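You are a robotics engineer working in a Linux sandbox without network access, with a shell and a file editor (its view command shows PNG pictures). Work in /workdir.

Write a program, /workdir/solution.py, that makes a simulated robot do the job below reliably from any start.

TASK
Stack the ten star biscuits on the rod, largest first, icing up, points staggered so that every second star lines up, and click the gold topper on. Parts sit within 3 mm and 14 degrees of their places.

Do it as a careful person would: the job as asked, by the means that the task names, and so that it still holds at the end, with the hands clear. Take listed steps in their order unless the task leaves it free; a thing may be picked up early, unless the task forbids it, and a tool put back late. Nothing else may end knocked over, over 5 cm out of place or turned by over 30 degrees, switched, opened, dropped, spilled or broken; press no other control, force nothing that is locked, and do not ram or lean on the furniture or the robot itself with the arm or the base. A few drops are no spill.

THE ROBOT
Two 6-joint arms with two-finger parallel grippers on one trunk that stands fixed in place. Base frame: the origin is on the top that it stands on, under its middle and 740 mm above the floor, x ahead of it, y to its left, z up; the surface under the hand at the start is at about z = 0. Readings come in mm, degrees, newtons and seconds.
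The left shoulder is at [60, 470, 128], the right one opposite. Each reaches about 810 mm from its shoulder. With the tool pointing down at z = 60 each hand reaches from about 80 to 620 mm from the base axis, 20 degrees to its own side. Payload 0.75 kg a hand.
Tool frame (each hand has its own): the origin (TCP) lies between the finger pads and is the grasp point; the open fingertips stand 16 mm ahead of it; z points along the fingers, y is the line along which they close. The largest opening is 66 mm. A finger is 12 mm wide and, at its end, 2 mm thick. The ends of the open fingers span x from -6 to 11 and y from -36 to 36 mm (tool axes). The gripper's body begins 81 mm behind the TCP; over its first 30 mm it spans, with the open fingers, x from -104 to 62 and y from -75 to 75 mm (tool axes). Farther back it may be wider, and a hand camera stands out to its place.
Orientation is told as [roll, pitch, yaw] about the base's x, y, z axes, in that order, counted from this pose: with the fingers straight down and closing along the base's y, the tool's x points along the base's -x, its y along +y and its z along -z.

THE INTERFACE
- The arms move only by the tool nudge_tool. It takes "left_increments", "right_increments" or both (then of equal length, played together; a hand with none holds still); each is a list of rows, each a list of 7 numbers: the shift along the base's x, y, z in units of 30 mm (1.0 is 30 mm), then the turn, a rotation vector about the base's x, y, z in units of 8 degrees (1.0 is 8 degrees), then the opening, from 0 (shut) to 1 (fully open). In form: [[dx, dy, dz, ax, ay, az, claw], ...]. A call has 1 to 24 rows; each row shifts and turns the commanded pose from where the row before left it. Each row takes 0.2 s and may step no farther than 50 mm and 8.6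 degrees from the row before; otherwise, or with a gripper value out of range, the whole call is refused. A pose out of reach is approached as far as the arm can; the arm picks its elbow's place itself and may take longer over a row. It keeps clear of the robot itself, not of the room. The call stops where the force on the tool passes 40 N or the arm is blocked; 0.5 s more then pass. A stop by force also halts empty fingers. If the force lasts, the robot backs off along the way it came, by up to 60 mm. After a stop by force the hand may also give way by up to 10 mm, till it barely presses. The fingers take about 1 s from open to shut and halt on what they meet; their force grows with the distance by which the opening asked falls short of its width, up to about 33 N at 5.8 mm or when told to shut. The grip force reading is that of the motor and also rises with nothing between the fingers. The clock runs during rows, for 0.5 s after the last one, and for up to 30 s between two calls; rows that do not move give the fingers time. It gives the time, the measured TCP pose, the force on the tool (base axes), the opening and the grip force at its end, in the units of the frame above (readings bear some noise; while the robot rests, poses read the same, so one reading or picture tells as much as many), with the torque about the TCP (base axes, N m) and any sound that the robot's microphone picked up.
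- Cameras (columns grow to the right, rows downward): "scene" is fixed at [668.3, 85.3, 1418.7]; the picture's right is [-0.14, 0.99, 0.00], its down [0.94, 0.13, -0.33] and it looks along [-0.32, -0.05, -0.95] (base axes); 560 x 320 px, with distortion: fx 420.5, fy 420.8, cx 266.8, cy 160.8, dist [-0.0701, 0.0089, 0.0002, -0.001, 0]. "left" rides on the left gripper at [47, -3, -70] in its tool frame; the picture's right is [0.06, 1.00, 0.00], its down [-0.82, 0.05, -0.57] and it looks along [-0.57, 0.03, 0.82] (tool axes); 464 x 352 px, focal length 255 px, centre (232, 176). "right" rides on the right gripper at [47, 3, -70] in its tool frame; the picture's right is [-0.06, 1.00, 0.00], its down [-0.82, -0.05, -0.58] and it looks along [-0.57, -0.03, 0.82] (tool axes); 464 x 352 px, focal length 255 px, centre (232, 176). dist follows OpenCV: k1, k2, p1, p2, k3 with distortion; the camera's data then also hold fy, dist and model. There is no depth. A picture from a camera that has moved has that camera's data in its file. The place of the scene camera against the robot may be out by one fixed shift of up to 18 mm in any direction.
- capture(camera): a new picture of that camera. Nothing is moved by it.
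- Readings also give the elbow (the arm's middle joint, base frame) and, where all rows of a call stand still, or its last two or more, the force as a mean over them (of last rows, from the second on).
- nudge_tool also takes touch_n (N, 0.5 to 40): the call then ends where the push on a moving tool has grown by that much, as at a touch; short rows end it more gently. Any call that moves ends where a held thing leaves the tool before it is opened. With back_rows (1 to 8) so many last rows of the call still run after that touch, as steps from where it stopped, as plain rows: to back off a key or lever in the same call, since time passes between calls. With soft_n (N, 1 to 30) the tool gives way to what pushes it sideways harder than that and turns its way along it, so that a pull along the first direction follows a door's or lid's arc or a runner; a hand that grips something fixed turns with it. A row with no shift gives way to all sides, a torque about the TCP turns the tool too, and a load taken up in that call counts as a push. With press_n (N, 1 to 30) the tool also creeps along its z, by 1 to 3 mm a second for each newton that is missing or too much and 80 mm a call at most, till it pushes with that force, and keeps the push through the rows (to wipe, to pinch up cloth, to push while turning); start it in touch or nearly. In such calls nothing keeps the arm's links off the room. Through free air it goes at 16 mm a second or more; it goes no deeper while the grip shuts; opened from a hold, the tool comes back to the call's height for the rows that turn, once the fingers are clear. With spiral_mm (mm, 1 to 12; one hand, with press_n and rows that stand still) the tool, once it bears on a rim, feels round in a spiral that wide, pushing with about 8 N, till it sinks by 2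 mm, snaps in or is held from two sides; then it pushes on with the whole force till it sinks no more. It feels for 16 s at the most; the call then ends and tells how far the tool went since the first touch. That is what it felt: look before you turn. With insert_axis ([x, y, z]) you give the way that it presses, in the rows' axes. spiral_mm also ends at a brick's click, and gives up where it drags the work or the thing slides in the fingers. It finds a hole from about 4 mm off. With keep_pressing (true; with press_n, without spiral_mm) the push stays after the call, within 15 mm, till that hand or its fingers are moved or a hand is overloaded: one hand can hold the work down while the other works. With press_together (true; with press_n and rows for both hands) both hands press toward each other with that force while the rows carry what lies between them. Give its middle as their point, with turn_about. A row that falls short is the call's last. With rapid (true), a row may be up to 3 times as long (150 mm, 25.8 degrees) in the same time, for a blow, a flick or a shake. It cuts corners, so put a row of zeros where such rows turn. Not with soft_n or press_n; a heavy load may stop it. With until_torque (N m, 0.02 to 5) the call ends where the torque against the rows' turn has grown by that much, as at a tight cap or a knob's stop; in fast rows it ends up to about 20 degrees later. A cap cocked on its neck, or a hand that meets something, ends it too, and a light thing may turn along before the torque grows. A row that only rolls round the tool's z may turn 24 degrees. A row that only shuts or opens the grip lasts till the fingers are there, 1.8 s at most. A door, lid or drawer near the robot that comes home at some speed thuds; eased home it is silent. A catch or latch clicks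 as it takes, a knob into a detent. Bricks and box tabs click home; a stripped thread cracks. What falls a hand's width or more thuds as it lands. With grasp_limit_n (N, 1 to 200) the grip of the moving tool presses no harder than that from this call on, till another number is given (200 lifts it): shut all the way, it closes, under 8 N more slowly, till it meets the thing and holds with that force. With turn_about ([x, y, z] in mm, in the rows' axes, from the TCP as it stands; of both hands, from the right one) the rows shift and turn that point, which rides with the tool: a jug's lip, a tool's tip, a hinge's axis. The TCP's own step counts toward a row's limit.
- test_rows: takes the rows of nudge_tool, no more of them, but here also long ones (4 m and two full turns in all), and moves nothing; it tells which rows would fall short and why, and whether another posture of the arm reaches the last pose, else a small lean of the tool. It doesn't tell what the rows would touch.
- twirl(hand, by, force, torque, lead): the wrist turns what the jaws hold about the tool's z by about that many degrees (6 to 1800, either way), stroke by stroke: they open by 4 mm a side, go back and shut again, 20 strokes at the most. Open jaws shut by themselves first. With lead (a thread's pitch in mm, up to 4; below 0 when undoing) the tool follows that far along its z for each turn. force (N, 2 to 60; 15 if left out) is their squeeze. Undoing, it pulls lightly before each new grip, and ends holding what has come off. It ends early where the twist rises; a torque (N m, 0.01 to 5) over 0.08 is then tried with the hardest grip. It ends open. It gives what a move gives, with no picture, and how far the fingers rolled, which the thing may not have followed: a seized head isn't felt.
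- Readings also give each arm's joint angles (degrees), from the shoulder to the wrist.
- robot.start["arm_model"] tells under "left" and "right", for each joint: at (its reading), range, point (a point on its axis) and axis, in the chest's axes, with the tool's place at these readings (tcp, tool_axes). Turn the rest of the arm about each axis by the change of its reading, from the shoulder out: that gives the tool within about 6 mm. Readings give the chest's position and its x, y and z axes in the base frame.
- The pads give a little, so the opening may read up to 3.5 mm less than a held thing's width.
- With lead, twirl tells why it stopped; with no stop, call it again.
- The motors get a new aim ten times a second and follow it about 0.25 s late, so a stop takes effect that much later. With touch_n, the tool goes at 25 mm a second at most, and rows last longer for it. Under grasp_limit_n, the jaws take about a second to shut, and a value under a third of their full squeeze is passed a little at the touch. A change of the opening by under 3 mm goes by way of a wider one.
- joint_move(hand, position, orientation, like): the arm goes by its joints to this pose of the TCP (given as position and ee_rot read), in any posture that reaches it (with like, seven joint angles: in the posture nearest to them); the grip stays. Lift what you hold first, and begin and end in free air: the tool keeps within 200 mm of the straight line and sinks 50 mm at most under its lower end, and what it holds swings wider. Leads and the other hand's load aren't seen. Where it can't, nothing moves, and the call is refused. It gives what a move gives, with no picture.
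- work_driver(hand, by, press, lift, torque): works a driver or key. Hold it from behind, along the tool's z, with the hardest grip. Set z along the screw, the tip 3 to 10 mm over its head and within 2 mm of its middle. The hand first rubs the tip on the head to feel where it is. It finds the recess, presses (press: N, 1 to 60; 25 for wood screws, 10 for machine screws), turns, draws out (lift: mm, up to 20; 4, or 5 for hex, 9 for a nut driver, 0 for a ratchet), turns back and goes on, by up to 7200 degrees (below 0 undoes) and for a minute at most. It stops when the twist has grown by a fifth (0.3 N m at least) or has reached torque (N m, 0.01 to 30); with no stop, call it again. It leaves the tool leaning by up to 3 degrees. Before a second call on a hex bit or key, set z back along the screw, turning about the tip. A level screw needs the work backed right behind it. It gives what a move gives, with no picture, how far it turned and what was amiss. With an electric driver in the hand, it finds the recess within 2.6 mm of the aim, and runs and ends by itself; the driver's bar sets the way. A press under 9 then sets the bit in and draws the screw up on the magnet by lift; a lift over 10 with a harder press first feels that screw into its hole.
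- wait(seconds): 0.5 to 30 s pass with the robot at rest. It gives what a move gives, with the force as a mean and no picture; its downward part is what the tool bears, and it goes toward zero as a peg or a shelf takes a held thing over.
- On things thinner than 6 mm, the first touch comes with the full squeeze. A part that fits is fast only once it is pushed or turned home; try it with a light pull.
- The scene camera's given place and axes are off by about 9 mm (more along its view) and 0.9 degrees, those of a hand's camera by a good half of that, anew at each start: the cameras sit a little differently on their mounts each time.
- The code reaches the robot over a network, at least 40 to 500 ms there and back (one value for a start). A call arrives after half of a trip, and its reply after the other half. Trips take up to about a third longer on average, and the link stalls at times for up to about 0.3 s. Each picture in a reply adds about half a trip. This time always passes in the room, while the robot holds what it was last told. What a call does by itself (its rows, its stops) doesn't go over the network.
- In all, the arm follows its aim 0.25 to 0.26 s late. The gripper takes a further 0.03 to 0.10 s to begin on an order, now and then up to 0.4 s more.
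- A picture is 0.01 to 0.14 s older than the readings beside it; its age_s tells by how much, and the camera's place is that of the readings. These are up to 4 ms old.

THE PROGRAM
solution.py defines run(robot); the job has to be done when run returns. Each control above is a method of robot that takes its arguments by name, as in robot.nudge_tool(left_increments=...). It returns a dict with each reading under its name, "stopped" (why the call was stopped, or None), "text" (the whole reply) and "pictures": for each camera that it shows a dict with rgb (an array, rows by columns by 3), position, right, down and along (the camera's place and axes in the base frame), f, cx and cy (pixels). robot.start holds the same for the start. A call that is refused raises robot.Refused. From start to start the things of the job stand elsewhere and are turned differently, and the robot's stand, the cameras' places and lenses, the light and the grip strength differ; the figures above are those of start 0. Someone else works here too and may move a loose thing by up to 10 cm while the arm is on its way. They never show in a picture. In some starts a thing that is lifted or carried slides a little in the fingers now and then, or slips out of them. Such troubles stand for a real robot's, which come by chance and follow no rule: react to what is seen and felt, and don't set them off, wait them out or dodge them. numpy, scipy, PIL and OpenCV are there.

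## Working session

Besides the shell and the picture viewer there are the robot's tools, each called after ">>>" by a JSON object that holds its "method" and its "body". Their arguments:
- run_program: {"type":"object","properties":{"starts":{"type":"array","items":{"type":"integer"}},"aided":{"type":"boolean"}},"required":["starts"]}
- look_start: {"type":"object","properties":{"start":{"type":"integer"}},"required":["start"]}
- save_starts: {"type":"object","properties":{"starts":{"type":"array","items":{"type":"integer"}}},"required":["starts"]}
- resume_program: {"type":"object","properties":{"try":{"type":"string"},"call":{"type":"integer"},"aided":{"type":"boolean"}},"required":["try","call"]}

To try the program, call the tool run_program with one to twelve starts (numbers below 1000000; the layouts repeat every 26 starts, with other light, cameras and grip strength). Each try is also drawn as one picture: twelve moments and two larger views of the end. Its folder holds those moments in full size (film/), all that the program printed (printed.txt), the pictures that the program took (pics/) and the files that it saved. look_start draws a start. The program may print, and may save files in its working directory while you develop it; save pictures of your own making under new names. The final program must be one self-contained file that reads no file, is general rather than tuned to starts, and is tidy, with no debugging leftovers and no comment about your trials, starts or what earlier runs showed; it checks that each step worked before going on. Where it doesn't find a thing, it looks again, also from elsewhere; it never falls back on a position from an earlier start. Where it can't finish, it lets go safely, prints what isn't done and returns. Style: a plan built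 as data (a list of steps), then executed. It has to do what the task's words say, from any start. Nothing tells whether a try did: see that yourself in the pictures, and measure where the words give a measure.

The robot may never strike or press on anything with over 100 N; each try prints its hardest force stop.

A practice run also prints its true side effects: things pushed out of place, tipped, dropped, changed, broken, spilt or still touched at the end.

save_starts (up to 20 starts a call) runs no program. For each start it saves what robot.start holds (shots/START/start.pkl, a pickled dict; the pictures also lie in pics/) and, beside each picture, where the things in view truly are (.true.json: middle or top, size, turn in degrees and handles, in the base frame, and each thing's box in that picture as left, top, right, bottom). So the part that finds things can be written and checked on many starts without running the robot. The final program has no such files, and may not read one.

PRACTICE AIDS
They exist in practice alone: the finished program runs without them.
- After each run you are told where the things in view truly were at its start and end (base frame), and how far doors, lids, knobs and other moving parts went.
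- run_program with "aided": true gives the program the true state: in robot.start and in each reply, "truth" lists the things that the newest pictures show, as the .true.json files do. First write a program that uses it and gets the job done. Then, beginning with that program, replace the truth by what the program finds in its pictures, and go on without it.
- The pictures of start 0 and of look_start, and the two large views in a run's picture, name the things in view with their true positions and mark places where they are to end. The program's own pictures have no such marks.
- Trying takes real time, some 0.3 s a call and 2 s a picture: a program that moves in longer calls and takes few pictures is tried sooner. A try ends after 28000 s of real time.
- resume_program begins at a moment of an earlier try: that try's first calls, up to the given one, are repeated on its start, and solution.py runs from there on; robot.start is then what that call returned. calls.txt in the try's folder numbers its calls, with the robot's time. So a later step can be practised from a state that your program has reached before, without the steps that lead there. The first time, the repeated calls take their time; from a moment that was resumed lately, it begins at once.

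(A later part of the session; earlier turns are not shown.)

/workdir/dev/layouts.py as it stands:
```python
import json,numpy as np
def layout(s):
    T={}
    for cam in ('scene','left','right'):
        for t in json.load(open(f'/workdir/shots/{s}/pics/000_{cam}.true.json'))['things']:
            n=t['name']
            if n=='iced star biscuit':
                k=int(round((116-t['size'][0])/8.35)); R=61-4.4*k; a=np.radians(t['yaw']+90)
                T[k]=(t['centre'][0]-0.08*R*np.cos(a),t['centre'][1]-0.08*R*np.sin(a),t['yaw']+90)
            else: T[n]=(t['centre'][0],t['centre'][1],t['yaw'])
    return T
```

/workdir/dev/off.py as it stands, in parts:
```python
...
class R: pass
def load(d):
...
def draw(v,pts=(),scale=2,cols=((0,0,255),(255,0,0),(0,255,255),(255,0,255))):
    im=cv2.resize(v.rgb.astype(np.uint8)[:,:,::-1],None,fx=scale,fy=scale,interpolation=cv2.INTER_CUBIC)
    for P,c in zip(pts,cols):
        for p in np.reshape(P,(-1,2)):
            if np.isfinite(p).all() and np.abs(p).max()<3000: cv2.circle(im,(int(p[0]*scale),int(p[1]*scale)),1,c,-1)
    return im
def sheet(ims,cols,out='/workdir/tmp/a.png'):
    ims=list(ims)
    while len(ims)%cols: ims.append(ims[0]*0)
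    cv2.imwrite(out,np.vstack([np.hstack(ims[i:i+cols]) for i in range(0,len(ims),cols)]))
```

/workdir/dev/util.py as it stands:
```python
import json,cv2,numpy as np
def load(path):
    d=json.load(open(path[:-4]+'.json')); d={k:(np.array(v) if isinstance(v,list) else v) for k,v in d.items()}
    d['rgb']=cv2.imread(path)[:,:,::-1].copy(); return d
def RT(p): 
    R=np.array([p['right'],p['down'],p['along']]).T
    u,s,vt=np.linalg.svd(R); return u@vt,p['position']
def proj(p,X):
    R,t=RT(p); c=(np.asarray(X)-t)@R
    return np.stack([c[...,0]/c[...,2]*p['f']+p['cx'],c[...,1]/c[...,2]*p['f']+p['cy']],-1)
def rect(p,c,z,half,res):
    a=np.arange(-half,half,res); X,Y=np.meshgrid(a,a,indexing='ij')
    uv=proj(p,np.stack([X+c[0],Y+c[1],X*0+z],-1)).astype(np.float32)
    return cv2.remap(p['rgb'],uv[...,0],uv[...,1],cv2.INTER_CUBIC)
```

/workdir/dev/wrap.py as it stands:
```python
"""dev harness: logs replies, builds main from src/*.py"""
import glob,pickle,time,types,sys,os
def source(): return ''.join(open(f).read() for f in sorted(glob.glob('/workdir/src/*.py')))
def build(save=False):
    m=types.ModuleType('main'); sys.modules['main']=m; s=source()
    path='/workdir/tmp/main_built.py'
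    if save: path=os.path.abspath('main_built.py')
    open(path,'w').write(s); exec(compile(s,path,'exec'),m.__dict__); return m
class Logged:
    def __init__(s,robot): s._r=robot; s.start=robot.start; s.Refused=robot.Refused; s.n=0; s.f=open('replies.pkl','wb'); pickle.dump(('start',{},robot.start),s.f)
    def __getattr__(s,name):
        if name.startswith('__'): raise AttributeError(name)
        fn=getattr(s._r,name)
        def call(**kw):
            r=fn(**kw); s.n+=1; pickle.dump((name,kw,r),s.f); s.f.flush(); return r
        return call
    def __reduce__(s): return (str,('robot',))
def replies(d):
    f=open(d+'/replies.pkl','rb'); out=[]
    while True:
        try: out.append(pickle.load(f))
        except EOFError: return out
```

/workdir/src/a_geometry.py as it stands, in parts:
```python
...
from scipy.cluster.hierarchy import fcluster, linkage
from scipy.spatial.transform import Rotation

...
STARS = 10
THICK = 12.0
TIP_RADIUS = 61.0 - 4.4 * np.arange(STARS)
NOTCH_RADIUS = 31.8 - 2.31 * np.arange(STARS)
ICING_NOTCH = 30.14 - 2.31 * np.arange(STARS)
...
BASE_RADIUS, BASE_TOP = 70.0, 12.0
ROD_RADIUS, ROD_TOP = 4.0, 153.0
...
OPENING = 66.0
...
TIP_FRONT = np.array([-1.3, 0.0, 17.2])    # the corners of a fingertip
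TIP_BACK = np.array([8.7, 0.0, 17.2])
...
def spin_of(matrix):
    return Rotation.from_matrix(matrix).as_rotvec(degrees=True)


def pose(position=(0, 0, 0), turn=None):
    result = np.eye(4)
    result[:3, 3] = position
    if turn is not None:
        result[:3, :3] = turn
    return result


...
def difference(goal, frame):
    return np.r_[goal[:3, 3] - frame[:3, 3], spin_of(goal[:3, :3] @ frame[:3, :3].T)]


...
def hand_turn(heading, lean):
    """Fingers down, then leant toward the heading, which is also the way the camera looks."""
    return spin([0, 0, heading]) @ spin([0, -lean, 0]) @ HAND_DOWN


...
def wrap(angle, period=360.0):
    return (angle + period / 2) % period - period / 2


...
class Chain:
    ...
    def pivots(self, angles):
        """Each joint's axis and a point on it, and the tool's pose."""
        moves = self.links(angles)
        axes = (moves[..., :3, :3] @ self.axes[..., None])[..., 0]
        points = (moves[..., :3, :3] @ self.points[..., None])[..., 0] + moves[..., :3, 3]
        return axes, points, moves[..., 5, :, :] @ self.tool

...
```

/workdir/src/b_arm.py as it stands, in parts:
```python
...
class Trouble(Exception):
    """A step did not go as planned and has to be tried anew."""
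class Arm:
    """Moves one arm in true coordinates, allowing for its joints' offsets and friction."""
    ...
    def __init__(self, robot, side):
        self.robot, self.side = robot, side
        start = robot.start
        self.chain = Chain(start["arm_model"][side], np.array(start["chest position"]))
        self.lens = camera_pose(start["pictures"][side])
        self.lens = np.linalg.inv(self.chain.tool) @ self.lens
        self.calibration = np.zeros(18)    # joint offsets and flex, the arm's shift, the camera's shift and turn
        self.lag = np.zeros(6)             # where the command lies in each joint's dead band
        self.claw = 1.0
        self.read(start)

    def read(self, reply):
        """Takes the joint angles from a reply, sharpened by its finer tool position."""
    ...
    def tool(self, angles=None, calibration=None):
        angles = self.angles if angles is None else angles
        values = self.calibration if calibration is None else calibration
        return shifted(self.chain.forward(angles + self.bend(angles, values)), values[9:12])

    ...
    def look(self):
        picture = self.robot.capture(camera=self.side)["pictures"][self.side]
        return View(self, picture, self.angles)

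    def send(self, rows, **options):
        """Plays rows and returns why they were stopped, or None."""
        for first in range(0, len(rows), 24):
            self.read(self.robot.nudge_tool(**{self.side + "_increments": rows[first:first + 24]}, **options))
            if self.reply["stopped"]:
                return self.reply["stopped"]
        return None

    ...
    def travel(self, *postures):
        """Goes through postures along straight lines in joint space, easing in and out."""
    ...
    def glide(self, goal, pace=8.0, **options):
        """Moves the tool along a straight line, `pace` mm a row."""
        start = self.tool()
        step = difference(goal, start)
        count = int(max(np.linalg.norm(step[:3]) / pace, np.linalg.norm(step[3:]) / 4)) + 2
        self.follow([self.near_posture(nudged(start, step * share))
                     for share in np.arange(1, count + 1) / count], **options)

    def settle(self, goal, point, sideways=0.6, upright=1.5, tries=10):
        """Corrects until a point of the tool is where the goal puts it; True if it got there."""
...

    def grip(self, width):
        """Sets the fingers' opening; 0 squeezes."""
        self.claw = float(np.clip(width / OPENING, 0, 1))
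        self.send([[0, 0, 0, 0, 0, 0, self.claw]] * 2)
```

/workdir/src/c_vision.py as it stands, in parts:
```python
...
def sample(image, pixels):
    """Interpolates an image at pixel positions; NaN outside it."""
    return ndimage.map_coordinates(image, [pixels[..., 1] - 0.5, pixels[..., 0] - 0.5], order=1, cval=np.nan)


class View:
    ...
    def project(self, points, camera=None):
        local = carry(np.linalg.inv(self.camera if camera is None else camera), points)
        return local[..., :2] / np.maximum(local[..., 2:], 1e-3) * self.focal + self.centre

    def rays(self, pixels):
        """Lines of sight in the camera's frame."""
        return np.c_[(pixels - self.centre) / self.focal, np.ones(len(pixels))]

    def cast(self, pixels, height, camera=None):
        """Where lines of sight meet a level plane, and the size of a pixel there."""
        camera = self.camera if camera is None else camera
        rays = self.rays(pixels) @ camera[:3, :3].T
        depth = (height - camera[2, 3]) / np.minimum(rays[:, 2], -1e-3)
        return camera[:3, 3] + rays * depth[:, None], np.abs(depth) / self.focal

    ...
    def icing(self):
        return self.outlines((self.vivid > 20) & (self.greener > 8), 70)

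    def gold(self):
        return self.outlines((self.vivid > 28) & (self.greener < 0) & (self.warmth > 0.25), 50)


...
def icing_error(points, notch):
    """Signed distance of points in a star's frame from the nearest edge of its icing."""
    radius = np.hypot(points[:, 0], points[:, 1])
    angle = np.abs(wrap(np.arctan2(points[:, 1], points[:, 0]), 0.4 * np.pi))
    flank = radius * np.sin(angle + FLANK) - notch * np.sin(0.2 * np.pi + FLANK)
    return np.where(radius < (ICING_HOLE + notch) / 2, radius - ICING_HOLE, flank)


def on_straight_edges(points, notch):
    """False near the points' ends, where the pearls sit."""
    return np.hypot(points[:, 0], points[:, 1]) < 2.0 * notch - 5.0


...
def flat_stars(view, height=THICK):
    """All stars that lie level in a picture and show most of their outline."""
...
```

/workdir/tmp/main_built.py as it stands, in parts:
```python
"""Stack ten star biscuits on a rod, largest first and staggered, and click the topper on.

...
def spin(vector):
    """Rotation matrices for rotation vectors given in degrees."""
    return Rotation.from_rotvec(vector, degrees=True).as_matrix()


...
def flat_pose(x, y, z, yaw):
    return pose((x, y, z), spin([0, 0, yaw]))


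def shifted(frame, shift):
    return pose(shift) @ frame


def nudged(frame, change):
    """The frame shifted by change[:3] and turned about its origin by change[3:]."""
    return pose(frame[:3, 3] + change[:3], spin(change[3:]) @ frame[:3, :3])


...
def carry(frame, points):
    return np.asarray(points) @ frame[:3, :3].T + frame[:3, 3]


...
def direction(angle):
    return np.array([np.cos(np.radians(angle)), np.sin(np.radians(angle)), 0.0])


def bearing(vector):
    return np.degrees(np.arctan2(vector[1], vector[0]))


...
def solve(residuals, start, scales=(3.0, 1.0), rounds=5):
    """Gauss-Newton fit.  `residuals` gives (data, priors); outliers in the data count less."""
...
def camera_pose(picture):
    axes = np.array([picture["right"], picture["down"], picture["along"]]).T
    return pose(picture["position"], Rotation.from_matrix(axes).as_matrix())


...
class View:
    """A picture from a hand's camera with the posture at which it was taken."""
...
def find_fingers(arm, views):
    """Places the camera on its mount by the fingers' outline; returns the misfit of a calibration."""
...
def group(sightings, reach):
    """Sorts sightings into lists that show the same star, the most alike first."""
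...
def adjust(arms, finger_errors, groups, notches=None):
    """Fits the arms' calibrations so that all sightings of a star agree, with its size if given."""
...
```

View /workdir/tmp/a.png

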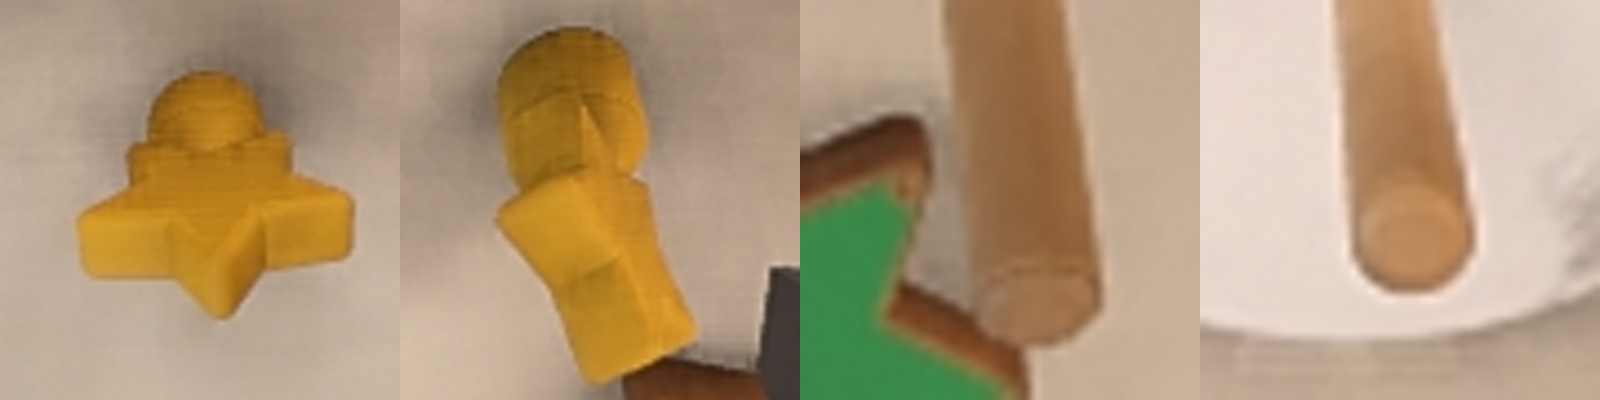

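```bash
cd /workdir && cat > src/e_parts.py <<'E'


# ---------------------------------------------------------------- finding the parts

def ring(radius, height, count=16):
    angles = np.arange(count) * 2 * np.pi / count
    return np.c_[radius * np.cos(angles), radius * np.sin(angles), np.full(count, float(height))]


def topper_pieces(tip=18.6, notch=9.3, middle=27.6, thick=10.0, radius=9.0, socket=14.0):
    """The topper as convex pieces; its frame sits under the socket, with x along the plate."""
    pieces = [np.vstack([ring(radius, 0), ring(radius, socket)])]
    for angle in range(90, 450, 72):
        kite = [(0, 0), (notch, angle - 36), (tip, angle - 1.5), (tip, angle + 1.5), (notch, angle + 36)]
        pieces.append(np.array([[reach * direction(turn)[0], side, middle + reach * direction(turn)[1]]
                                for reach, turn in kite for side in (-thick / 2, thick / 2)]))
    return pieces


class StarShape:
    """How star number k, counted from the largest, shows in a picture."""

    def __init__(self, k):
        self.k, self.name, self.notch = k, f"star {k + 1}", ICING_NOTCH[k]

    @staticmethod
    def outlines(view):
        return view.icing()

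    def errors(self, view, pixels, frame):
        """Pixel distances from the icing's outline, with the star at a frame relative to the camera."""
        camera = np.linalg.inv(frame)
        points = [view.cast(pixels + step, THICK, camera)[0] for step in ([0, 0], [0.02, 0], [0, 0.02])]
        error, across, down = (icing_error(spots, self.notch) for spots in points)
        errors = 0.02 * error / (np.hypot(across - error, down - error) + 1e-9)
        return errors, on_straight_edges(points[0], self.notch)

    def expected(self, view, frame):
        """Pixels at which the outline should show."""
        root = self.notch * direction(36)
        flank = root + np.outer(np.linspace(0.1, 1.0, 6) * self.notch, direction(-np.degrees(FLANK)))
        points = np.vstack([flank * [1, side, 0] @ spin([0, 0, turn]).T + [0, 0, THICK]
                            for side in (-1, 1) for turn in range(0, 360, 72)])
        return view.project(carry(frame, points), np.eye(4))


class TopperShape:
    """How the topper shows in a picture."""

    name = "the topper"
    pieces = topper_pieces()

    @staticmethod
    def outlines(view):
        return view.gold()

    def hulls(self, view, frame):
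        for piece in self.pieces:
            corners = view.project(carry(frame, piece), np.eye(4))
            yield corners[cv2.convexHull(corners.astype(np.float32), returnPoints=False)[:, 0]]

    def errors(self, view, pixels, frame):
        distances = []
        for hull in self.hulls(view, frame):
            normals = (np.roll(hull, -1, 0) - hull)[:, ::-1] * [1, -1]
            normals /= np.linalg.norm(normals, axis=1)[:, None] + 1e-9
            distances.append((pixels @ normals.T - (hull * normals).sum(1)).max(1))
        return np.min(distances, 0), np.ones(len(pixels), bool)

    def expected(self, view, frame):
        pixels = np.vstack([hull + (np.roll(hull, -1, 0) - hull) * share
                            for hull in self.hulls(view, frame) for share in (0.2, 0.5, 0.8)])
        return pixels[self.errors(view, pixels, frame)[0] > -0.01]


def locate(shape, views, guesses, spread):
    """Fits a part's pose to pictures, from the best guess; `spread` tells how far it may differ.

    Returns the pose and the share of the outline in sight that bears it out.
    """
    inverses = [np.linalg.inv(view.camera) for view in views]
    outlines = [np.vstack([np.zeros((0, 2))] + [outline for outline, _ in shape.outlines(view)]) for view in views]

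    def misses(frame):
        gaps = [np.zeros(0)]
        for view, inverse, outline in zip(views, inverses, outlines):
            pixels = shape.expected(view, inverse @ frame)
            pixels = pixels[view.shows(pixels)]
            gaps.append(np.linalg.norm(pixels[:, None] - outline, axis=2).min(1, initial=99))
        gaps = np.concatenate(gaps)
        return np.r_[gaps, np.full(max(0, 18 - len(gaps)), 99)]

    def errors(values, chosen):
        frame = nudged(guess, values[:6])
        return [shape.errors(view, pixels, inverse @ frame) for view, inverse, pixels in zip(views, inverses, chosen)]

    guess = min(guesses, key=lambda frame: np.minimum(misses(frame), 10).mean())
    spread = np.r_[spread, 0.15]    # the last value is the blur's shift of the edges, in pixels
    values = np.zeros(7)
    for reach in (12, 5, 2, 1):
        chosen = [outline[(np.abs(error) < reach) & (sure | (reach > 2))]
                  for outline, (error, sure) in zip(outlines, errors(values, outlines))]
        chosen = [pixels[::1 + len(pixels) // 300] for pixels in chosen]
        values = solve(lambda v: ((np.concatenate([error for error, _ in errors(v, chosen)]) - v[6]) / (0.4 * reach),
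                                  v / spread), values, (1.0,), 4)
    frame = nudged(guess, values[:6])
    return frame, (misses(frame) < 1.2).mean()


def find_topper(views):
    """The pose of the upright topper, or None."""
    spots = [view.cast(area.mean(0)[None], 24.0)[0][0] for view in views for _, area in view.gold()]
    spots = np.array([spot for spot in spots if in_reach(spot)]).reshape(-1, 3)
    near = np.linalg.norm(spots[:, None] - spots, axis=2) < 20
    for index in np.argsort(-near.sum(1))[:4]:
        x, y, _ = np.median(spots[near[index]], axis=0)
        seeing = [view for view in views if view.shows(view.project([[x, y, 0], [x, y, 46]])).all()]
        seeing = sorted(seeing, key=lambda view: np.linalg.norm(view.camera[:3, 3] - [x, y, 0]))[:3]
        guesses = [flat_pose(x + dx, y + dy, 0, yaw) for yaw in range(0, 180, 15)
                   for dx in (-3, 0, 3) for dy in (-3, 0, 3)]
        frame, share = locate(TopperShape(), seeing, guesses, [5, 5, 1, 0.3, 0.3, 20])
        if share > 0.6:
            return frame
    return None


def in_reach(point):
    return -130 < point[0] < 740 and abs(point[1]) < 620


def find_rod(views):
    """Where the pictures show a thin, upright strip of wood over the bare stand, or None."""
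    grid = np.stack(np.meshgrid(np.arange(70, 470, 3.0), np.arange(-260, 260, 3.0), [0.0]), -1).reshape(-1, 3)
    votes = np.zeros(len(grid))
    for view in views:
        camera = view.camera
        warmth = np.where(view.fingers, np.nan, view.warmth)
        aside = np.cross(grid - camera[:3, 3], [0, 0, 1])
        aside *= 10 / np.linalg.norm(aside, axis=1)[:, None]
        for height in np.linspace(BASE_TOP + 10, ROD_TOP - 10, 6):
            left, middle, right = (sample(warmth, view.project(grid + side * aside + [0, 0, height], camera))
                                   for side in (-1, 0, 1))
            votes += np.nan_to_num(np.clip(middle - np.maximum(left, right), -0.05, 0.12) * (middle > 0.12))
    return np.r_[grid[votes.argmax(), :2], ROD_TOP] if votes.max() > 0.8 else None


def fit_rod(views, guess, spread, length):
    """Fits the rod's tip to the outline of its upper length; returns it and the share that bears it out."""
    cameras = [view.camera for view in views]
    arc = np.radians(np.linspace(-50, 50, 9))[:, None]
    depths = np.linspace(3, length, 12)[:, None] * [0, 0, 1]

    def outline(tip, camera):
        away = direction(bearing(tip - camera[:3, 3]))
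        aside = np.cross([0, 0, 1], away)
        rim = np.cos(arc) * away + np.sin(arc) * aside
        points = np.vstack([ROD_RADIUS * aside - depths, -ROD_RADIUS * aside - depths, 3.6 * rim - [0, 0, 0.7]])
        upward = np.tile([0, 0, 1], (len(depths), 1))
        return tip + points, np.vstack([upward, -upward, np.cross(rim, [0, 0, 1])])

    def errors(values):
        return np.array([edges.errors(outline(values[:3], camera)[0], camera)
                         for edges, camera in zip(found, cameras)]) - values[3]

    start = values = np.r_[guess, 0]
    for reach in (8, 3, 2) if spread[0] > 1 else (3, 2):
        found = [view.edges(-view.warmth, *outline(values[:3], camera), reach, camera)
                 for view, camera in zip(views, cameras)]
        shown = np.array([view.shows(edges.pixels) for view, edges in zip(views, found)])
        used = shown & (np.array([edges.strength for edges in found]) > 0.025)
        values = solve(lambda v: (errors(v)[used] / 0.4, (v - start) / np.r_[spread, 0.3]), values, (reach, 1.0))
    good = used & (np.abs(errors(values)) < 0.7)
    return values[:3], good.sum() / max(shown.sum(), 15)
E
python3 - <<'E'
s=open('/workdir/src/c_vision.py').read()
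s=s.replace('''    def rays(self''','''    def shows(self, pixels):
        """Which pixels lie in the picture and clear of the fingers."""
        return sample(self.fingers.astype(np.float32), pixels) < 0.01

    def rays(self''')
open('/workdir/src/c_vision.py','w').write(s)
E
cat > tmp/p1.py <<'E'
import sys,time; sys.path.insert(0,'dev')
from off import *
ims=[]
for s in (0,1,6,11):
    r,arms,views=load(f'runs/009_start{s}'); T=layout(s); arms=list(arms.values())
    views=[v for v in views if v.width>60]
    for a,c in zip(arms,pickle.load(open(f'tmp/cal{s}.pkl','rb'))): a.calibration=c
    t=time.time();rod=m.find_rod(views);print(rod,T['biscuit tree stand'],time.time()-t)
    V=[v for v in views if v.shows(v.project([rod,rod-[0,0,60]])).all()]
    print(len(V),m.fit_rod(V,rod,[4,4,3],130))
    t=time.time();f=m.find_topper(views);print(None if f is None else (f[:3,3],m.bearing(f[:3,0])),T['star topper'],time.time()-t)
    for k in (0,5,9):
        sh=m.StarShape(k);V=[v for v in views if v.shows(v.project([[*T[k][:2],12]])).all()][:2];t=time.time()
        f,q=m.locate(sh,V,[m.flat_pose(T[k][0]+dx,T[k][1]+dy,0,T[k][2]) for dx in(-5,0,5) for dy in (-5,0,5)],[5,5,1,.3,.3,10]);print(k,f[:3,3]-[*T[k][:2],0],q,time.time()-t)
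E
python3 tmp/p1.py
```

```text
[196. -86. 153.] (200.0, -87.0, -86.0) 1.374845266342163
4 (array([202.61, -84.58, 158.63]), np.float64(0.32575757575757575))
None (305.0, -42.0, 88.0) 5.258821964263916
0 [-3.55  2.38  0.12] 0.9833333333333333 0.14826536178588867
5 [-3.77 -0.95 -0.23] 0.95 0.1443929672241211
9 [-5.19  3.28  0.69] 0.8942307692307693 0.12698793411254883
[262.   1. 153.] (263.0, 5.0, 15.0) 1.5835998058319092
3 (array([263.19,   0.26, 152.85]), np.float64(0.053763440860215055))
(array([-28.79,  91.98,   4.32]), np.float64(90.48949202048648)) (-30.0, 93.0, -89.0) 1.2718193531036377
0 [-2.45 -0.28  0.73] 0.8461538461538461 0.13023042678833008
5 [ 0.12 -2.3   2.14] 1.0 0.1361689567565918
9 [ 2.38 -4.1   0.31] 0.8415841584158416 0.13514018058776855
[259.  28. 153.] (251.0, 28.0, -54.0) 1.3094205856323242
2 (array([254.08,  30.92, 153.01]), np.float64(0.12121212121212122))
None (86.0, 180.0, 160.0) 4.56563138961792
0 [ 8.64 -1.1  -0.25] 1.0 0.13233184814453125
5 [ 7.53  0.01 -0.22] 0.925 0.13623738288879395
9 [ 7.13 -1.52  0.05] 0.9 0.13727617263793945
[262.  37. 153.] (260.0, 40.0, -25.0) 1.2382972240447998
3 (array([263.23,  36.27, 153.  ]), np.float64(0.02040816326530612))
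None (572.0, 205.0, -10.0) 5.343759775161743
0 [-0.01 -1.29 -0.84] 0.9719626168224299 0.21788477897644043
5 [ 0.11 -2.49 -0.53] 0.9491525423728814 0.21934247016906738
9 [-0.32  0.09  0.29] 0.9122807017543859 0.17985081672668457
```

```bash
cd /workdir && sed -i 's/np.vstack(\[upward, -upward, np.cross(rim, \[0, 0, 1\])\])/np.vstack([-upward, upward, np.cross([0, 0, 1], rim)])/' src/e_parts.py && cat > tmp/p2.py <<'E'
import sys,time; sys.path.insert(0,'dev')
from off import *
from scipy.optimize import least_squares
r,arms,views=load('runs/009_start0')
for a,c in zip(arms.values(),pickle.load(open('tmp/cal0.pkl','rb'))): a.calibration=c
a=arms['right'];V=[]
import util
for n in ('021','025','029','031'):
    p=util.load(f'runs/006_start0/pics/{n}_right.png');tool=m.camera_pose(p)@np.linalg.inv(a.lens)
    V.append(m.View(a,p,a.chain.inverse(tool)))
O=[]
for v in V:
    c=v.project([[300,-40,23]])[0];o=min(v.gold(),key=lambda o:np.linalg.norm(o[1].mean(0)-c))[0];O.append(o)
sh=m.TopperShape()
def res(x):
    sh.pieces=m.topper_pieces(*x[:6]);f=m.flat_pose(x[6],x[7],0,x[8])
    return np.concatenate([sh.errors(v,o,np.linalg.inv(m.shifted(v.camera,x[9+3*i:12+3*i]))@f)[0]/.3 for i,(v,o) in enumerate(zip(V,O))]+[x[9:]/.4])
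x=np.r_[18.6,9.3,27.6,10,9,14,300,-40,88,np.zeros(12)]
x=least_squares(res,x,loss='soft_l1').x;print(x,np.abs(res(x)).mean()*.3)
ims=[]
for i,(v,o) in enumerate(zip(V,O)):
    e=sh.expected(v,np.linalg.inv(m.shifted(v.camera,x[9+3*i:12+3*i]))@m.flat_pose(x[6],x[7],0,x[8]));im=draw(v,[o,e],5);c=(o.mean(0)*5).astype(int);ims.append(im[c[1]-220:c[1]+220,c[0]-190:c[0]+190])
sheet(ims,4)
print(m.fit_rod(V[2:],[196,-86,153],[4,4,3],100))
E
python3 tmp/p2.py
```

```text
[ 18.16   9.86  26.28   8.22   8.61  10.99 299.65 -40.72  88.4    0.32  -0.05  -0.8    1.1    2.47  -3.32  -0.49  -0.17  -0.09  -0.51  -0.22   0.3 ] 0.17960858397765106
(array([193.68, -87.53, 156.97]), np.float64(0.8181818181818182))
```

View /workdir/tmp/a.png

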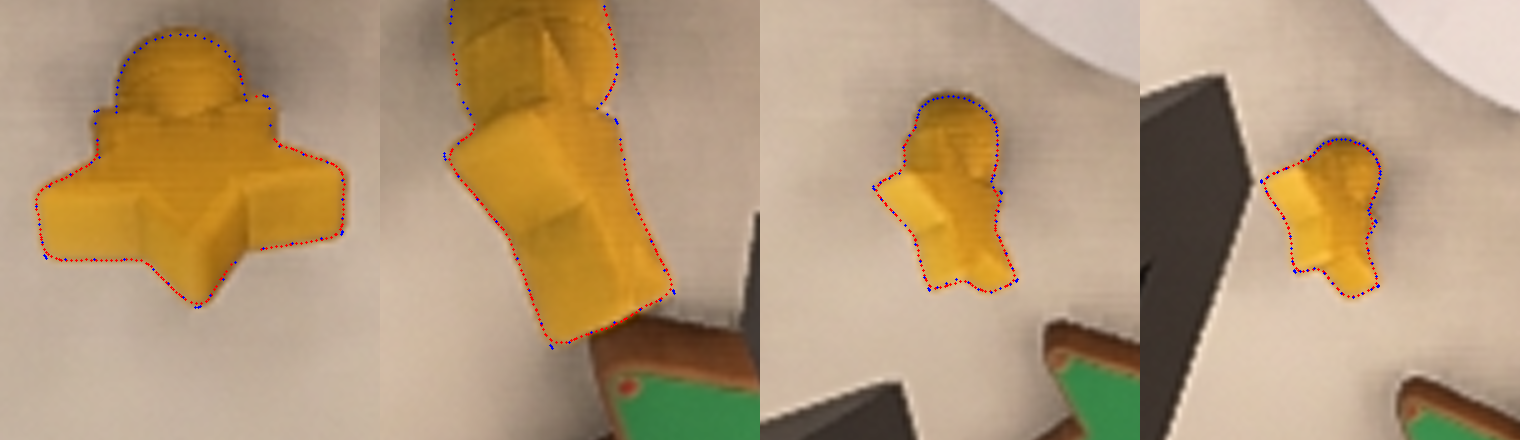

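```bash
cd /workdir && python3 - <<'E'
s=open('src/c_vision.py').read()
s=s.replace("return self.outlines((self.vivid > 28) & (self.greener < 0) & (self.warmth > 0.25), 50)",
"return self.outlines((self.vivid > 0.07 * self.rgb.sum(-1) + 2) & (self.greener < 0) & (self.warmth > 0.28), 50)")
open('src/c_vision.py','w').write(s)
s=open('src/e_parts.py').read()
s=s.replace("tip=18.6, notch=9.3, middle=27.6, thick=10.0, radius=9.0, socket=14.0","tip=18.2, notch=9.9, middle=27.6, thick=8.2, radius=8.8, socket=12.0")
s=s.replace('''class StarShape:
    """How star number k, counted from the largest, shows in a picture."""

    def __init__(self, k):
        self.k, self.name, self.notch = k, f"star {k + 1}", ICING_NOTCH[k]
''','''class Star:
    """Biscuit number k, counted from the largest: its shape, its grasp and its looks."""

    period = 72

    def __init__(self, k):
        self.k, self.name, self.notch = k, f"star {k + 1}", ICING_NOTCH[k]
        self.seat = BASE_TOP + THICK * k
        self.span = 2 * NOTCH_RADIUS[k] * np.sin(0.4 * np.pi) + 3    # between the two notches that are gripped
        self.opening = min(OPENING, self.span + 12)
        self.corners = np.vstack([ring(TIP_RADIUS[k], height, 5) for height in (0, THICK)])
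        self.balls = np.c_[np.vstack([ring(radius, THICK / 2, 5) for radius in np.arange(TIP_RADIUS[k] - 5, 0, -9)]),
                           np.full(5 * len(np.arange(TIP_RADIUS[k] - 5, 0, -9)), 7.0)]

    def grasp(self, lean):
        """The tool's pose in the star's frame: the fingertips in two notches, just off the table."""
        turn = hand_turn(0, lean)
        ahead = 0.3 if self.opening == OPENING and self.span > OPENING - 4 else 2.2
        x = ahead - NOTCH_RADIUS[self.k] * np.cos(0.4 * np.pi) - (turn @ TIP_FRONT)[0]
        return pose((x, 0, 1.8 - (turn @ TIP_BACK)[2]), turn)
''')
s=s.replace('''class TopperShape:
    """How the topper shows in a picture."""

    name = "the topper"
    pieces = topper_pieces()
''','''class Topper:
    """The gold topper: its shape, its grasp and its looks."""

    name, period = "the topper", 180
    seat = BASE_TOP + THICK * STARS
    span, opening = 8.0, 40.0
    pieces = topper_pieces()
    corners = np.vstack(pieces)
    balls = np.array([[0, 0, 8, 11], [0, 0, 28, 19]])

    @staticmethod
    def grasp(lean):
        """The tool's pose in the topper's frame: the fingertips on the plate's faces, over the socket."""
        turn = hand_turn(0, lean)
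        return pose([0, 0, 23] - turn @ (TIP_FRONT + TIP_BACK) / 2, turn)
''').replace("TopperShape()","Topper()")
open('src/e_parts.py','w').write(s)
s=open('src/a_geometry.py').read()
s=s.replace("from scipy.spatial.transform","from scipy.spatial import ConvexHull\nfrom scipy.spatial.transform")
open('src/a_geometry.py','w').write(s)
s=open('src/b_arm.py').read()
s=s.replace('''        self.claw = 1.0
''','''        self.claw = 1.0
        self.part = self.held = None       # what the hand holds, and its pose in the tool's frame
''',1)
s=s.replace('''    def grip(self, width):
        """Sets the fingers' opening; 0 squeezes."""
        self.claw = float(np.clip(width / OPENING, 0, 1))
        self.send([[0, 0, 0, 0, 0, 0, self.claw]] * 2)
''','''    def grip(self, width, **options):
        """Sets the fingers' opening; 0 squeezes."""
        self.claw = float(np.clip(width / OPENING, 0, 1))
        self.send([[0, 0, 0, 0, 0, 0, self.claw]] * 2, **options)
''')
open('src/b_arm.py','w').write(s)
E
cat > src/f_room.py <<'E'


# ---------------------------------------------------------------- keeping clear

def slab(outline, half_width):
    return np.array([[x, side * half_width, z] for x, z in outline for side in (-1, 1)], float)


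def hand_pieces(width):
    """The hand as convex pieces in the tool's frame, the fingers first."""
    finger = np.array([[x, width / 2 + y, z] for xs, ys, z in (
        ((-1.3, 8.7), (0, 1.5), 17.2), ((-18, 19), (4, 23), -30), ((-36, 31), (4, 28), -82)) for x in xs for y in ys])
    return [finger, finger * [1, -1, 1],
            slab([(-40, -82), (31, -82), (-40, -114), (31, -114)], 75),
            slab([(30, -90), (50, -68), (63, -78), (55, -96), (30, -112)], 14),
            slab([(-98, -88), (-61, -105), (-122, -135), (-85, -153), (-30, -125), (-30, -150)], 33),
            slab([(-34, -112), (34, -112), (-34, -228), (34, -228)], 34)]


def column(x, y, heights, radius):
    return np.array([[x, y, height, radius] for height in heights], float)


class Room:
    """Knows where things are, and moves the arms round them."""

    def __init__(self, arms):
        self.arms = arms
        self.loose = {}     # the pose of each part on the table
        self.stack = {}     # the pose of each part on the rod
        self.tip = None     # of the rod

    def obstacles(self, but=None):
        """Everything as balls (x, y, z, radius)."""
        balls = [column(0, 0, range(110, 600, 15), 20), column(0, 0, (5, 25), 52), column(0, 0, (55, 80), 38)]
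        balls += [column(*arm.chain.shoulder[:2], (0,), 108) for arm in self.arms]
        if self.tip is not None:
            disc = np.vstack([ring(64, 6, 40), ring(48, 6, 24)]) + self.tip * [1, 1, 0]
            balls += [np.c_[disc, np.full(len(disc), 7.0)],
                      column(*self.tip[:2], np.arange(ROD_TOP - 3, 15, -6), ROD_RADIUS + 0.5)]
        balls += [np.c_[carry(frame, part.balls[:, :3]), part.balls[:, 3]]
                  for part, frame in [*self.loose.items(), *self.stack.items()] if part is not but]
        return np.vstack(balls)

    def clearance(self, arm, postures, pieces, but=None):
        """The least gap, at each posture, between the pieces of a hand or its forearm and the rest."""
        postures, balls = np.array(postures), self.obstacles(but)
        tools = arm.tool(postures)
        local = (balls[:, :3] - tools[:, None, :3, 3]) @ tools[:, :3, :3]
        gaps = []
        for corners in pieces:
            planes = ConvexHull(corners).equations
            gaps.append(((local @ planes[:, :3].T + planes[:, 3]).max(-1) - balls[:, 3]).min(-1))
        joints = arm.chain.pivots(postures)[1]
        for share in np.linspace(0, 0.8, 9):
            spots = joints[:, 4] + share * (joints[:, 2] - joints[:, 4])
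            gaps.append((np.linalg.norm(spots[:, None] - balls[:, :3], axis=2) - balls[:, 3]).min(-1) - 36)
        return np.min(gaps, axis=0)

    def go(self, arm, posture):
        """Takes an arm to a posture, straight if that is clear and else over the top."""
        pieces = hand_pieces(max(arm.width, arm.claw * OPENING))
        if arm.part:
            pieces.append(carry(arm.held, arm.part.corners))

        def gaps(postures):
            tools = arm.tool(np.array(postures))
            lowest = (np.vstack(pieces) @ tools[:, 2, :3].T).min(0) + tools[:, 2, 3]
            return np.minimum(self.clearance(arm, postures, pieces, arm.part), lowest)

        def raised(angles, height):
            frame = arm.tool(angles)
            inward = -direction(bearing(frame[:3, 3] - arm.chain.shoulder))
            lift = [0, 0, max(0, height - frame[2, 3])]
            options = (arm.posture(shifted(frame, lift + back * inward)) for back in range(0, 200, 25))
            return next((option for option in options if option is not None), angles)

        ends = gaps([arm.angles, posture])
        best = (-np.inf, None)
        for height in (0, 100, 160, 215, 250, 290):
            corners = [arm.angles, raised(arm.angles, height), raised(posture, height), posture]
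            path = np.vstack([np.linspace(a, b, 2 + int(np.abs(b - a).max() / 1.5)) for a, b in zip(corners, corners[1:])])
            tools = arm.tool(path)[:, :3, 3]
            wanted = np.minimum.reduce([np.full(len(path), 30.0)] + [
                gap - 1 + 0.15 * np.linalg.norm(tools - end, axis=1) for gap, end in zip(ends, tools[[0, -1]])])
            spare = gaps(path)
            if (spare - wanted).min() > best[0]:
                best = ((spare - wanted).min(), corners, spare.min())
            if best[0] > 0:
                break
        if best[0] < 0 and best[2] < min(3, *ends):
            raise Trouble(f"the {arm.side} arm has no clear way")
        corners = best[1]
        arm.travel(*[later for earlier, later in zip(corners, corners[1:]) if np.abs(later - earlier).max() > 0.3]
                   or [posture])
E
cat > src/g_job.py <<'E'


# ---------------------------------------------------------------- the job

# Azimuth, radius and height of the tool from its shoulder, then its swivel, lean and side tilt.
SURVEY = [(-5, 200, 280, 20, -15, 0), (-5, 190, 290, -35, -15, -15), (25, 410, 300, 35, -15, 15),
          (35, 430, 240, -35, 20, 0), (40, 440, 300, -35, -10, -15), (45, 560, 220, 0, 25, 0),
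          (40, 450, 230, 35, 20, 0), (80, 280, 230, 20, -25, -15), (85, 260, 250, -35, -20, 15),
          (85, 200, 310, -20, 20, 0), (80, 230, 290, -35, -20, -15), (35, 200, 310, 35, -20, 15)]
PARKED = (0, 260, 250, 0, 0, 0)
SQUEEZE = 20.0


def polar_posture(arm, azimuth, radius, height, swivel, lean, tilt):
    sense = arm.chain.sense
    position = arm.chain.shoulder * [1, 1, 0] + radius * direction(sense * azimuth) + [0, 0, height]
    return arm.chain.inverse(pose(position, hand_turn(sense * (azimuth + swivel), lean) @ spin([sense * tilt, 0, 0])))


def turned(frame, angle):
    return frame @ flat_pose(0, 0, 0, angle)


def yaw_of(frame):
    return bearing(frame[:3, 0])


def strain(postures):
    """How awkward postures are: a stretched elbow, a twisted wrist."""
    postures = np.array(postures)
    return (np.maximum(0, 50 - postures[:, 2].min()) / 12) ** 2 + (np.abs(postures[:, 5]).max() / 60) ** 2


class Job:
    def __init__(self, robot):
        self.robot = robot
        self.arms = [Arm(robot, side) for side in ("left", "right")]
        self.room = Room(self.arms)
        self.stars = [Star(k) for k in range(STARS)]
        self.topper = Topper()
        self.tip_heights = {arm: [] for arm in self.arms}

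    # -------- looking

    def park(self, arm):
        posture = polar_posture(arm, *PARKED)
        if np.abs(arm.angles - posture).max() > 5:
            self.room.go(arm, posture)

    def sweep(self, arm):
        views = []
        for place in SURVEY:
            arm.travel(polar_posture(arm, *place))
            views.append(arm.look())
        self.park(arm)
        return views

    def survey(self):
        """Looks over the table, calibrates both arms on the stars and maps all things."""
        for arm in self.arms:
            self.park(arm)
        sweeps = [self.sweep(arm) for arm in self.arms]
        fingers = [find_fingers(arm, views) for arm, views in zip(self.arms, sweeps)]
        seen = [[star for view in views for star in flat_stars(view)] for views in sweeps]
        for arm, errors, sightings in zip(self.arms, fingers, seen):
            for reach in (55, 30):
                adjust([arm], [errors], group(sightings, reach))
        adjust(self.arms, fingers, group(sum(seen, []), 60))
        known = self.identify(sum(seen, []))
        adjust(self.arms, fingers, list(known.values()), [star.notch for star in known])
        views = sum(sweeps, [])
        for star, sightings in known.items():
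            x, y, yaw, _ = max(sightings, key=lambda s: s.share - s.misfit).place
            self.room.loose[star] = flat_pose(x, y, 0, yaw)
        self.room.tip = find_rod(views)
        self.room.loose[self.topper] = find_topper(views)

    def identify(self, sightings):
        """The sightings of each star, told by its size."""
        known = {}
        for members in sorted(group(sightings, 20), key=len):
            size = np.median([sighting.place[3] for sighting in members])
            star = min(self.stars, key=lambda s: abs(s.notch - size))
            if abs(star.notch - size) < 0.9 and in_reach(members[0].place):
                known[star] = members
        return known

    # -------- planning

    def ways(self, arm, part, frames, grasp, heights):
        """Those of a part's frames, with their cost, at which the hand can work through all heights."""
        pieces = hand_pieces(part.opening)
        found = []
        for frame in frames:
            postures = [arm.posture(shifted(frame @ grasp, [0, 0, height])) for height in heights]
            if all(posture is not None for posture in postures):
                gap = self.room.clearance(arm, postures, pieces, part).min()
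                if gap > 0.5:
                    found.append((strain(postures) + (np.maximum(0, 12 - gap) / 4) ** 2, frame))
        return sorted(found, key=lambda way: way[0])

    def seats(self, part):
        """The poses on the rod that are right for a part."""
        if part is self.topper or part.k == 0:
            yaws = range(0, 360, 15)
        else:
            yaws = yaw_of(self.room.stack[self.stars[0]]) + 36 * part.k + np.arange(0, 360, 72)
        return [flat_pose(*self.room.tip[:2], part.seat, yaw) for yaw in yaws]

    def ways_on(self, arm, part, grasp):
        return self.ways(arm, part, self.seats(part), grasp, np.linspace(3, ROD_TOP + 25 - part.seat, 4))

    def choose(self, part):
        """The arm, the part's frame and the grasp with which it is best taken to the rod."""
        place = self.room.loose[part]
        frames = [turned(place, angle) for angle in range(0, 360, part.period)]
        options = []
        for arm in self.arms:
            for lean in (24, 30, 36, 42):
                grasp = part.grasp(lean)
                picks = self.ways(arm, part, frames, grasp, (0, 25, 55))
                puts = self.ways_on(arm, part, grasp) if picks else []
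                if puts:
                    options.append((picks[0][0] + puts[0][0] + ((lean - 24) / 10) ** 2, arm, picks[0][1], grasp))
        if not options:
            raise Trouble(f"no arm reaches {part.name} and the rod")
        return min(options, key=lambda option: option[0])[1:]

    # -------- picking

    def sight(self, arm, part, frame):
        """The part's pose on the table, from a new picture."""
        guesses = [nudged(frame, [dx, dy, 0, 0, 0, 0]) for dx in (-4, 0, 4) for dy in (-4, 0, 4)]
        found, share = locate(part, [arm.look()], guesses, [6, 6, 1.0, 0.4, 0.4, 10])
        if share < 0.6:
            raise Trouble(f"{part.name} is not where it was")
        self.room.loose[part] = frame = flat_pose(*found[:3, 3], yaw_of(found))
        return frame

    def feel(self, arm, view=None):
        """Measures how the hand holds its part."""
        view = view or arm.look()
        frame, share = locate(arm.part, [view], [view.tool @ arm.held], [3, 3, 3, 5, 5, 5])
        if share < 0.5:
            raise Trouble(f"{arm.part.name} is not in the hand as it was")
        arm.held = np.linalg.inv(view.tool) @ frame

    def pick(self, part):
        arm, frame, grasp = self.choose(part)
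        for other in self.arms:
            if other is not arm:
                self.park(other)
        tips = (TIP_FRONT + TIP_BACK) / 2
        arm.claw = 1.0
        self.room.go(arm, arm.posture(shifted(frame @ grasp, [0, 0, 55])))
        frame = self.sight(arm, part, frame)
        arm.claw = part.opening / OPENING
        arm.glide(shifted(frame @ grasp, [0, 0, 17]))
        frame = self.sight(arm, part, frame)
        arm.settle(shifted(frame @ grasp, [0, 0, 15]), tips, 0.5, 3)
        arm.glide(frame @ grasp, 3)
        arm.settle(frame @ grasp, tips, 1.0, 1.5, 3)
        arm.grip(0, grasp_limit_n=SQUEEZE)
        arm.part, arm.held = part, np.linalg.inv(arm.tool()) @ frame
        self.feel(arm)
        del self.room.loose[part]
        arm.glide(shifted(arm.tool(), [0, 0, 40]))
        self.feel(arm)
        return arm

    # -------- stacking

    def aim(self, arm, seat):
        """Looks at the rod's tip from both sides, past the part in the hand."""
        views = []
        for side in (-1, 1):
            frame = flat_pose(*self.room.tip[:2], ROD_TOP + 55, yaw_of(seat)) @ flat_pose(-10, 32 * side, 0, 0)
            goal = frame @ np.linalg.inv(arm.held)
            inward = -direction(bearing(goal[:3, 3] - arm.chain.shoulder))
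            postures = (arm.posture(shifted(goal, back * inward)) for back in range(0, 60, 10))
            self.room.go(arm, next(posture for posture in postures if posture is not None))
            views.append(arm.look())
            self.feel(arm, views[-1])
        tip, share = fit_rod(views, self.room.tip, [4, 4, 2], min(70, ROD_TOP - arm.part.seat - 4))
        if share < 0.5:
            raise Trouble("the rod is not where it was")
        self.room.tip = tip
        return tip

    def put(self, arm):
        part = arm.part
        ways = self.ways_on(arm, part, np.linalg.inv(arm.held))
        if not ways:
            raise Trouble(f"{part.name} cannot reach the rod as it is held")
        yaw = yaw_of(ways[0][1])
        tip = self.aim(arm, ways[0][1])

        def at(height):
            return flat_pose(*tip[:2], height, yaw) @ np.linalg.inv(arm.held)

        arm.glide(at(tip[2] + 22))
        arm.glide(at(tip[2] + 10), 3)
        self.feel(arm)
        arm.glide(at(tip[2] + 5), 2)
        arm.settle(at(tip[2] + 5), arm.held[:3, 3], 0.5, 2.5)
        self.feel(arm)
        arm.glide(at(tip[2] - 8), 1.5)
        self.feel(arm)
        if part is self.topper:
            return
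        for height in np.linspace(tip[2] - 8, part.seat + 2.5, 2 + int((tip[2] - part.seat) / 35))[1:]:
            arm.glide(at(height), 5)
            self.feel(arm)
        arm.grip(part.opening)
        arm.part = None
        self.room.stack[part] = flat_pose(*tip[:2], part.seat, yaw)
        arm.look()
        arm.glide(shifted(arm.tool(), [0, 0, 16]), 4)
        arm.glide(arm.tool() @ pose([0, 0, -50]))
        locate(part, [arm.look()], [self.room.stack[part]], [3, 3, 5, 2, 2, 8])

    def stack(self, k):
        self.put(self.pick(self.stars[k]))

    def crown(self):
        self.put(self.pick(self.topper))

    def withdraw(self):
        for arm in self.arms:
            self.park(arm)


PLAN = [("survey",), *[("stack", k) for k in range(STARS)], ("crown",), ("withdraw",)]


def run(robot):
    job = Job(robot)
    for step, *arguments in PLAN:
        getattr(job, step)(*arguments)
E
cat > dev/drive.py <<'E'
"""dev driver: logging + checkpoints around the real program"""
import os; os.environ.setdefault('OMP_NUM_THREADS','1')
import sys,pickle,functools,traceback,time,numpy as np
import wrap
np.set_printoptions(precision=2,suppress=True,linewidth=200)
def instrument(m,robot,out):
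    def log(*a): print(f'[{robot.n}]',*a,file=out); out.flush()
    def brief(F): return np.r_[F[:3,3],m.spin_of(F[:3,:3]@m.spin([0,0,-m.bearing(F[:3,0])]))[:2],m.bearing(F[:3,0])]
    def after(obj,name,fn):
        f=getattr(obj,name)
        @functools.wraps(f)
        def g(*a,**k):
            r=f(*a,**k)
            try: fn(r,*a,**k)
            except Exception as e: log('logfail',name,repr(e))
            return r
        setattr(obj,name,g)
    def loc(r,shape,views,*a,**k):
        v=views[-1]; H=np.linalg.inv(v.tool)@r[0]; lev=m.hand_turn(0,24)
        log('  locate',shape.name,brief(r[0]),'share %.2f'%r[1],'in hand',brief(m.pose((0,0,0),lev)@H),'w',v.width)
    after(m,'locate',loc)
    after(m,'fit_rod',lambda r,views,g,*a,**k:log('  rod',r[0],'share %.2f'%r[1],len(views)))
    def err(arm,goal):
        T=arm.tool();p=arm.held[:3,3] if arm.part else m.TIP_FRONT;B=m.spin([0,0,-m.bearing(-goal[:3,0])])
        return np.r_[B@(m.carry(T,p)-m.carry(goal,p)),B@m.difference(T,goal)[3:]]
    after(m.Arm,'glide',lambda r,arm,goal,*a,**k:log(' glide z=%.1f'%goal[2,3],'err',err(arm,goal),'F',arm.force))
    after(m.Arm,'settle',lambda r,arm,goal,*a,**k:log(' settle',r,'err',err(arm,goal),'q',arm.angles.round(0)))
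    after(m.Arm,'grip',lambda r,arm,w,**k:log(' grip %.1f'%w,'->',arm.width,arm.reply[arm.side+'_grip_force']))
    def ch(r,job,part,*a,**k): log('choose',part.name,r[0].side,brief(r[1]),'lean %.0f'%(np.degrees(np.arccos(-r[2][2,2]))))
    after(m.Job,'choose',ch)
    init=m.Trouble.__init__
    def ti(s,*a): init(s,*a); log('TROUBLE',*a)
    m.Trouble.__init__=ti
    return log
def drive(robot,plan=None,resume=None,patch=None):
    """resume=(run dir, step index)"""
    m=wrap.build(True); robot=wrap.Logged(robot); out=open('log.txt','w'); log=instrument(m,robot,out); m.log=log
    if patch: patch(m)
    first=0
    if resume:
        first=resume[1]; robot.n,job=pickle.load(open(f'/workdir/runs/{resume[0]}/ck{first}.pkl','rb')); job.robot=robot
        for a in job.arms: a.robot=robot
    else: job=m.Job(robot)
    for i,(step,*args) in list(enumerate(plan(m) if plan else m.PLAN))[first:]:
        pickle.dump((robot.n,job),open(f'ck{i}.pkl','wb')); log('=== step',i,step if isinstance(step,str) else '',args)
        try:
            if callable(step): step(job,*args)
            elif hasattr(job,'attempt'):
                if not job.attempt(step,*args): break
            else: getattr(job,step)(*args)
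        except Exception as e:
            traceback.print_exc(file=out); print('failed at',step,args,repr(e)); break
    pickle.dump((robot.n,job),open(f'ck99.pkl','wb'))
    out.close()
E
cat > solution.py <<'E'
import sys; sys.path.insert(0,'/workdir/dev')
import drive
def run(robot): drive.drive(robot,lambda m:m.PLAN[:4])
E
python3 - <<'E'
import sys; sys.path.insert(0,'/workdir/dev')
from off import *
import time
for s in range(26):
    r=R(); r.start=pickle.load(open(f'/workdir/shots/{s}/start.pkl','rb')); j=m.Job(r); T=layout(s); t=time.time()
    for k in range(10):
        if k in T: j.room.loose[j.stars[k]]=m.flat_pose(*T[k][:2],0,T[k][2])
    j.room.loose[j.topper]=m.flat_pose(*T['star topper'][:2],0,T['star topper'][2]); j.room.tip=np.r_[T['biscuit tree stand'][:2],153]
    o=[]
    for p in j.stars+[j.topper]:
        if p not in j.room.loose: continue
        try:
            a,f,g=j.choose(p); w=j.ways_on(a,p,g)[0]; o.append('%s%.0f:%.0f'%(a.side[0],np.degrees(np.arccos(-g[2,2])),w[0])); j.room.stack[p]=w[1]
        except m.Trouble: o.append('XXXXX'); j.room.stack[p]=j.seats(p)[0]
        del j.room.loose[p]
    print(s,' '.join(o),round(time.time()-t,1))
E
```

```text
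0 r30:3 r24:4 l24:4 r24:5 l24:4 r24:4 r24:4 r24:5 l24:4 r24:4 l24:0 5.7
1 r24:6 l24:4 l24:5 r24:5 l24:4 r24:4 l24:5 r24:5 l24:4 l24:4 l24:0 5.4
2 r30:3 l24:4 l24:4 l24:5 l24:4 r24:4 l24:4 r24:5 r24:4 l24:4 r24:0 6.6
3 r30:3 l24:4 l24:4 r24:5 l24:4 r24:4 l24:4 r24:5 l24:4 r24:4 r24:0 6.1
4 l30:3 l24:4 l24:4 r24:5 l24:4 r24:4 l24:4 r24:5 l24:4 l24:4 r24:0 6.6
5 r30:3 l24:4 l24:4 r24:5 l24:4 r24:4 l24:4 r24:5 l24:4 r24:4 r24:0 6.5
6 r30:3 l24:4 l24:4 r24:5 l24:4 r24:4 r24:4 r24:5 l24:4 r24:4 l24:0 6.1
7 r30:3 l24:4 l24:4 r30:5 l24:4 l24:4 l24:4 r30:5 l24:4 r30:5 l24:0 6.0
8 r30:3 r24:4 l30:6 r24:5 l30:5 r24:4 r24:4 r24:5 l30:6 r24:4 r24:0 6.6
9 r30:3 l24:4 l24:4 r24:5 l24:4 r24:4 r24:4 r24:5 r24:4 r24:4 l24:0 8.0
10 r30:3 l24:4 l24:4 r24:5 l24:4 r30:5 r24:4 r24:5 l24:4 r24:4 r24:0 6.0
11 r24:6 l24:4 l24:4 r24:5 l24:4 r24:4 l24:4 l24:5 l24:4 r24:4 l24:0 5.3
12 r30:3 r24:4 l24:4 r24:5 l24:4 r24:4 l24:4 l24:5 l24:4 r24:4 l24:0 5.6
13 r30:3 r24:4 l24:4 r24:5 l24:4 r24:4 r24:4 r24:5 l24:4 r24:4 l24:0 5.1
14 r30:3 l24:4 l24:4 l30:5 l24:4 r24:4 l24:5 r24:5 l24:4 l36:5 l24:0 5.8
15 r30:3 l24:4 l24:5 r24:5 l24:4 r24:4 l24:5 r24:5 l24:4 l24:4 l24:0 5.3
16 r30:3 r24:4 l24:5 r24:5 l24:4 r24:4 l24:5 r24:5 r24:4 r24:4 r36:0 5.2
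17 r24:6 l24:4 l24:4 r24:5 r24:4 r24:4 l24:5 r24:5 r24:4 l24:4 l24:0 5.8
18 r30:3 l24:4 l24:4 r24:5 l36:5 r24:4 l24:5 r24:5 l24:4 r24:4 l24:0 5.2
19 r30:3 l24:4 l24:4 r24:5 l24:4 l24:4 r24:4 r24:5 l24:4 r24:4 l24:0 6.1
20 r30:3 l24:4 l24:4 r24:5 l24:4 r24:4 r30:5 r24:5 l24:4 l24:4 l24:0 8.0
21 r30:3 r24:4 l24:4 r24:5 XXXXX r24:4 l24:5 r24:5 l24:4 l24:0 5.2
22 r30:3 r24:4 l24:4 r24:5 l24:4 r24:4 l24:4 r24:5 l24:4 r24:4 l24:0 6.6
23 r30:3 l24:4 l36:6 r24:5 l24:4 r24:4 r24:4 r24:5 l24:4 r24:4 l30:0 6.1
24 r30:3 l24:4 l24:4 r24:5 l24:4 l24:4 r24:4 l24:4 l24:4 r24:4 l24:0 9.4
25 r30:3 l24:4 l24:4 l24:5 XXXXX l24:4 l24:4 r24:5 r24:4 r24:4 l24:0 9.7
```

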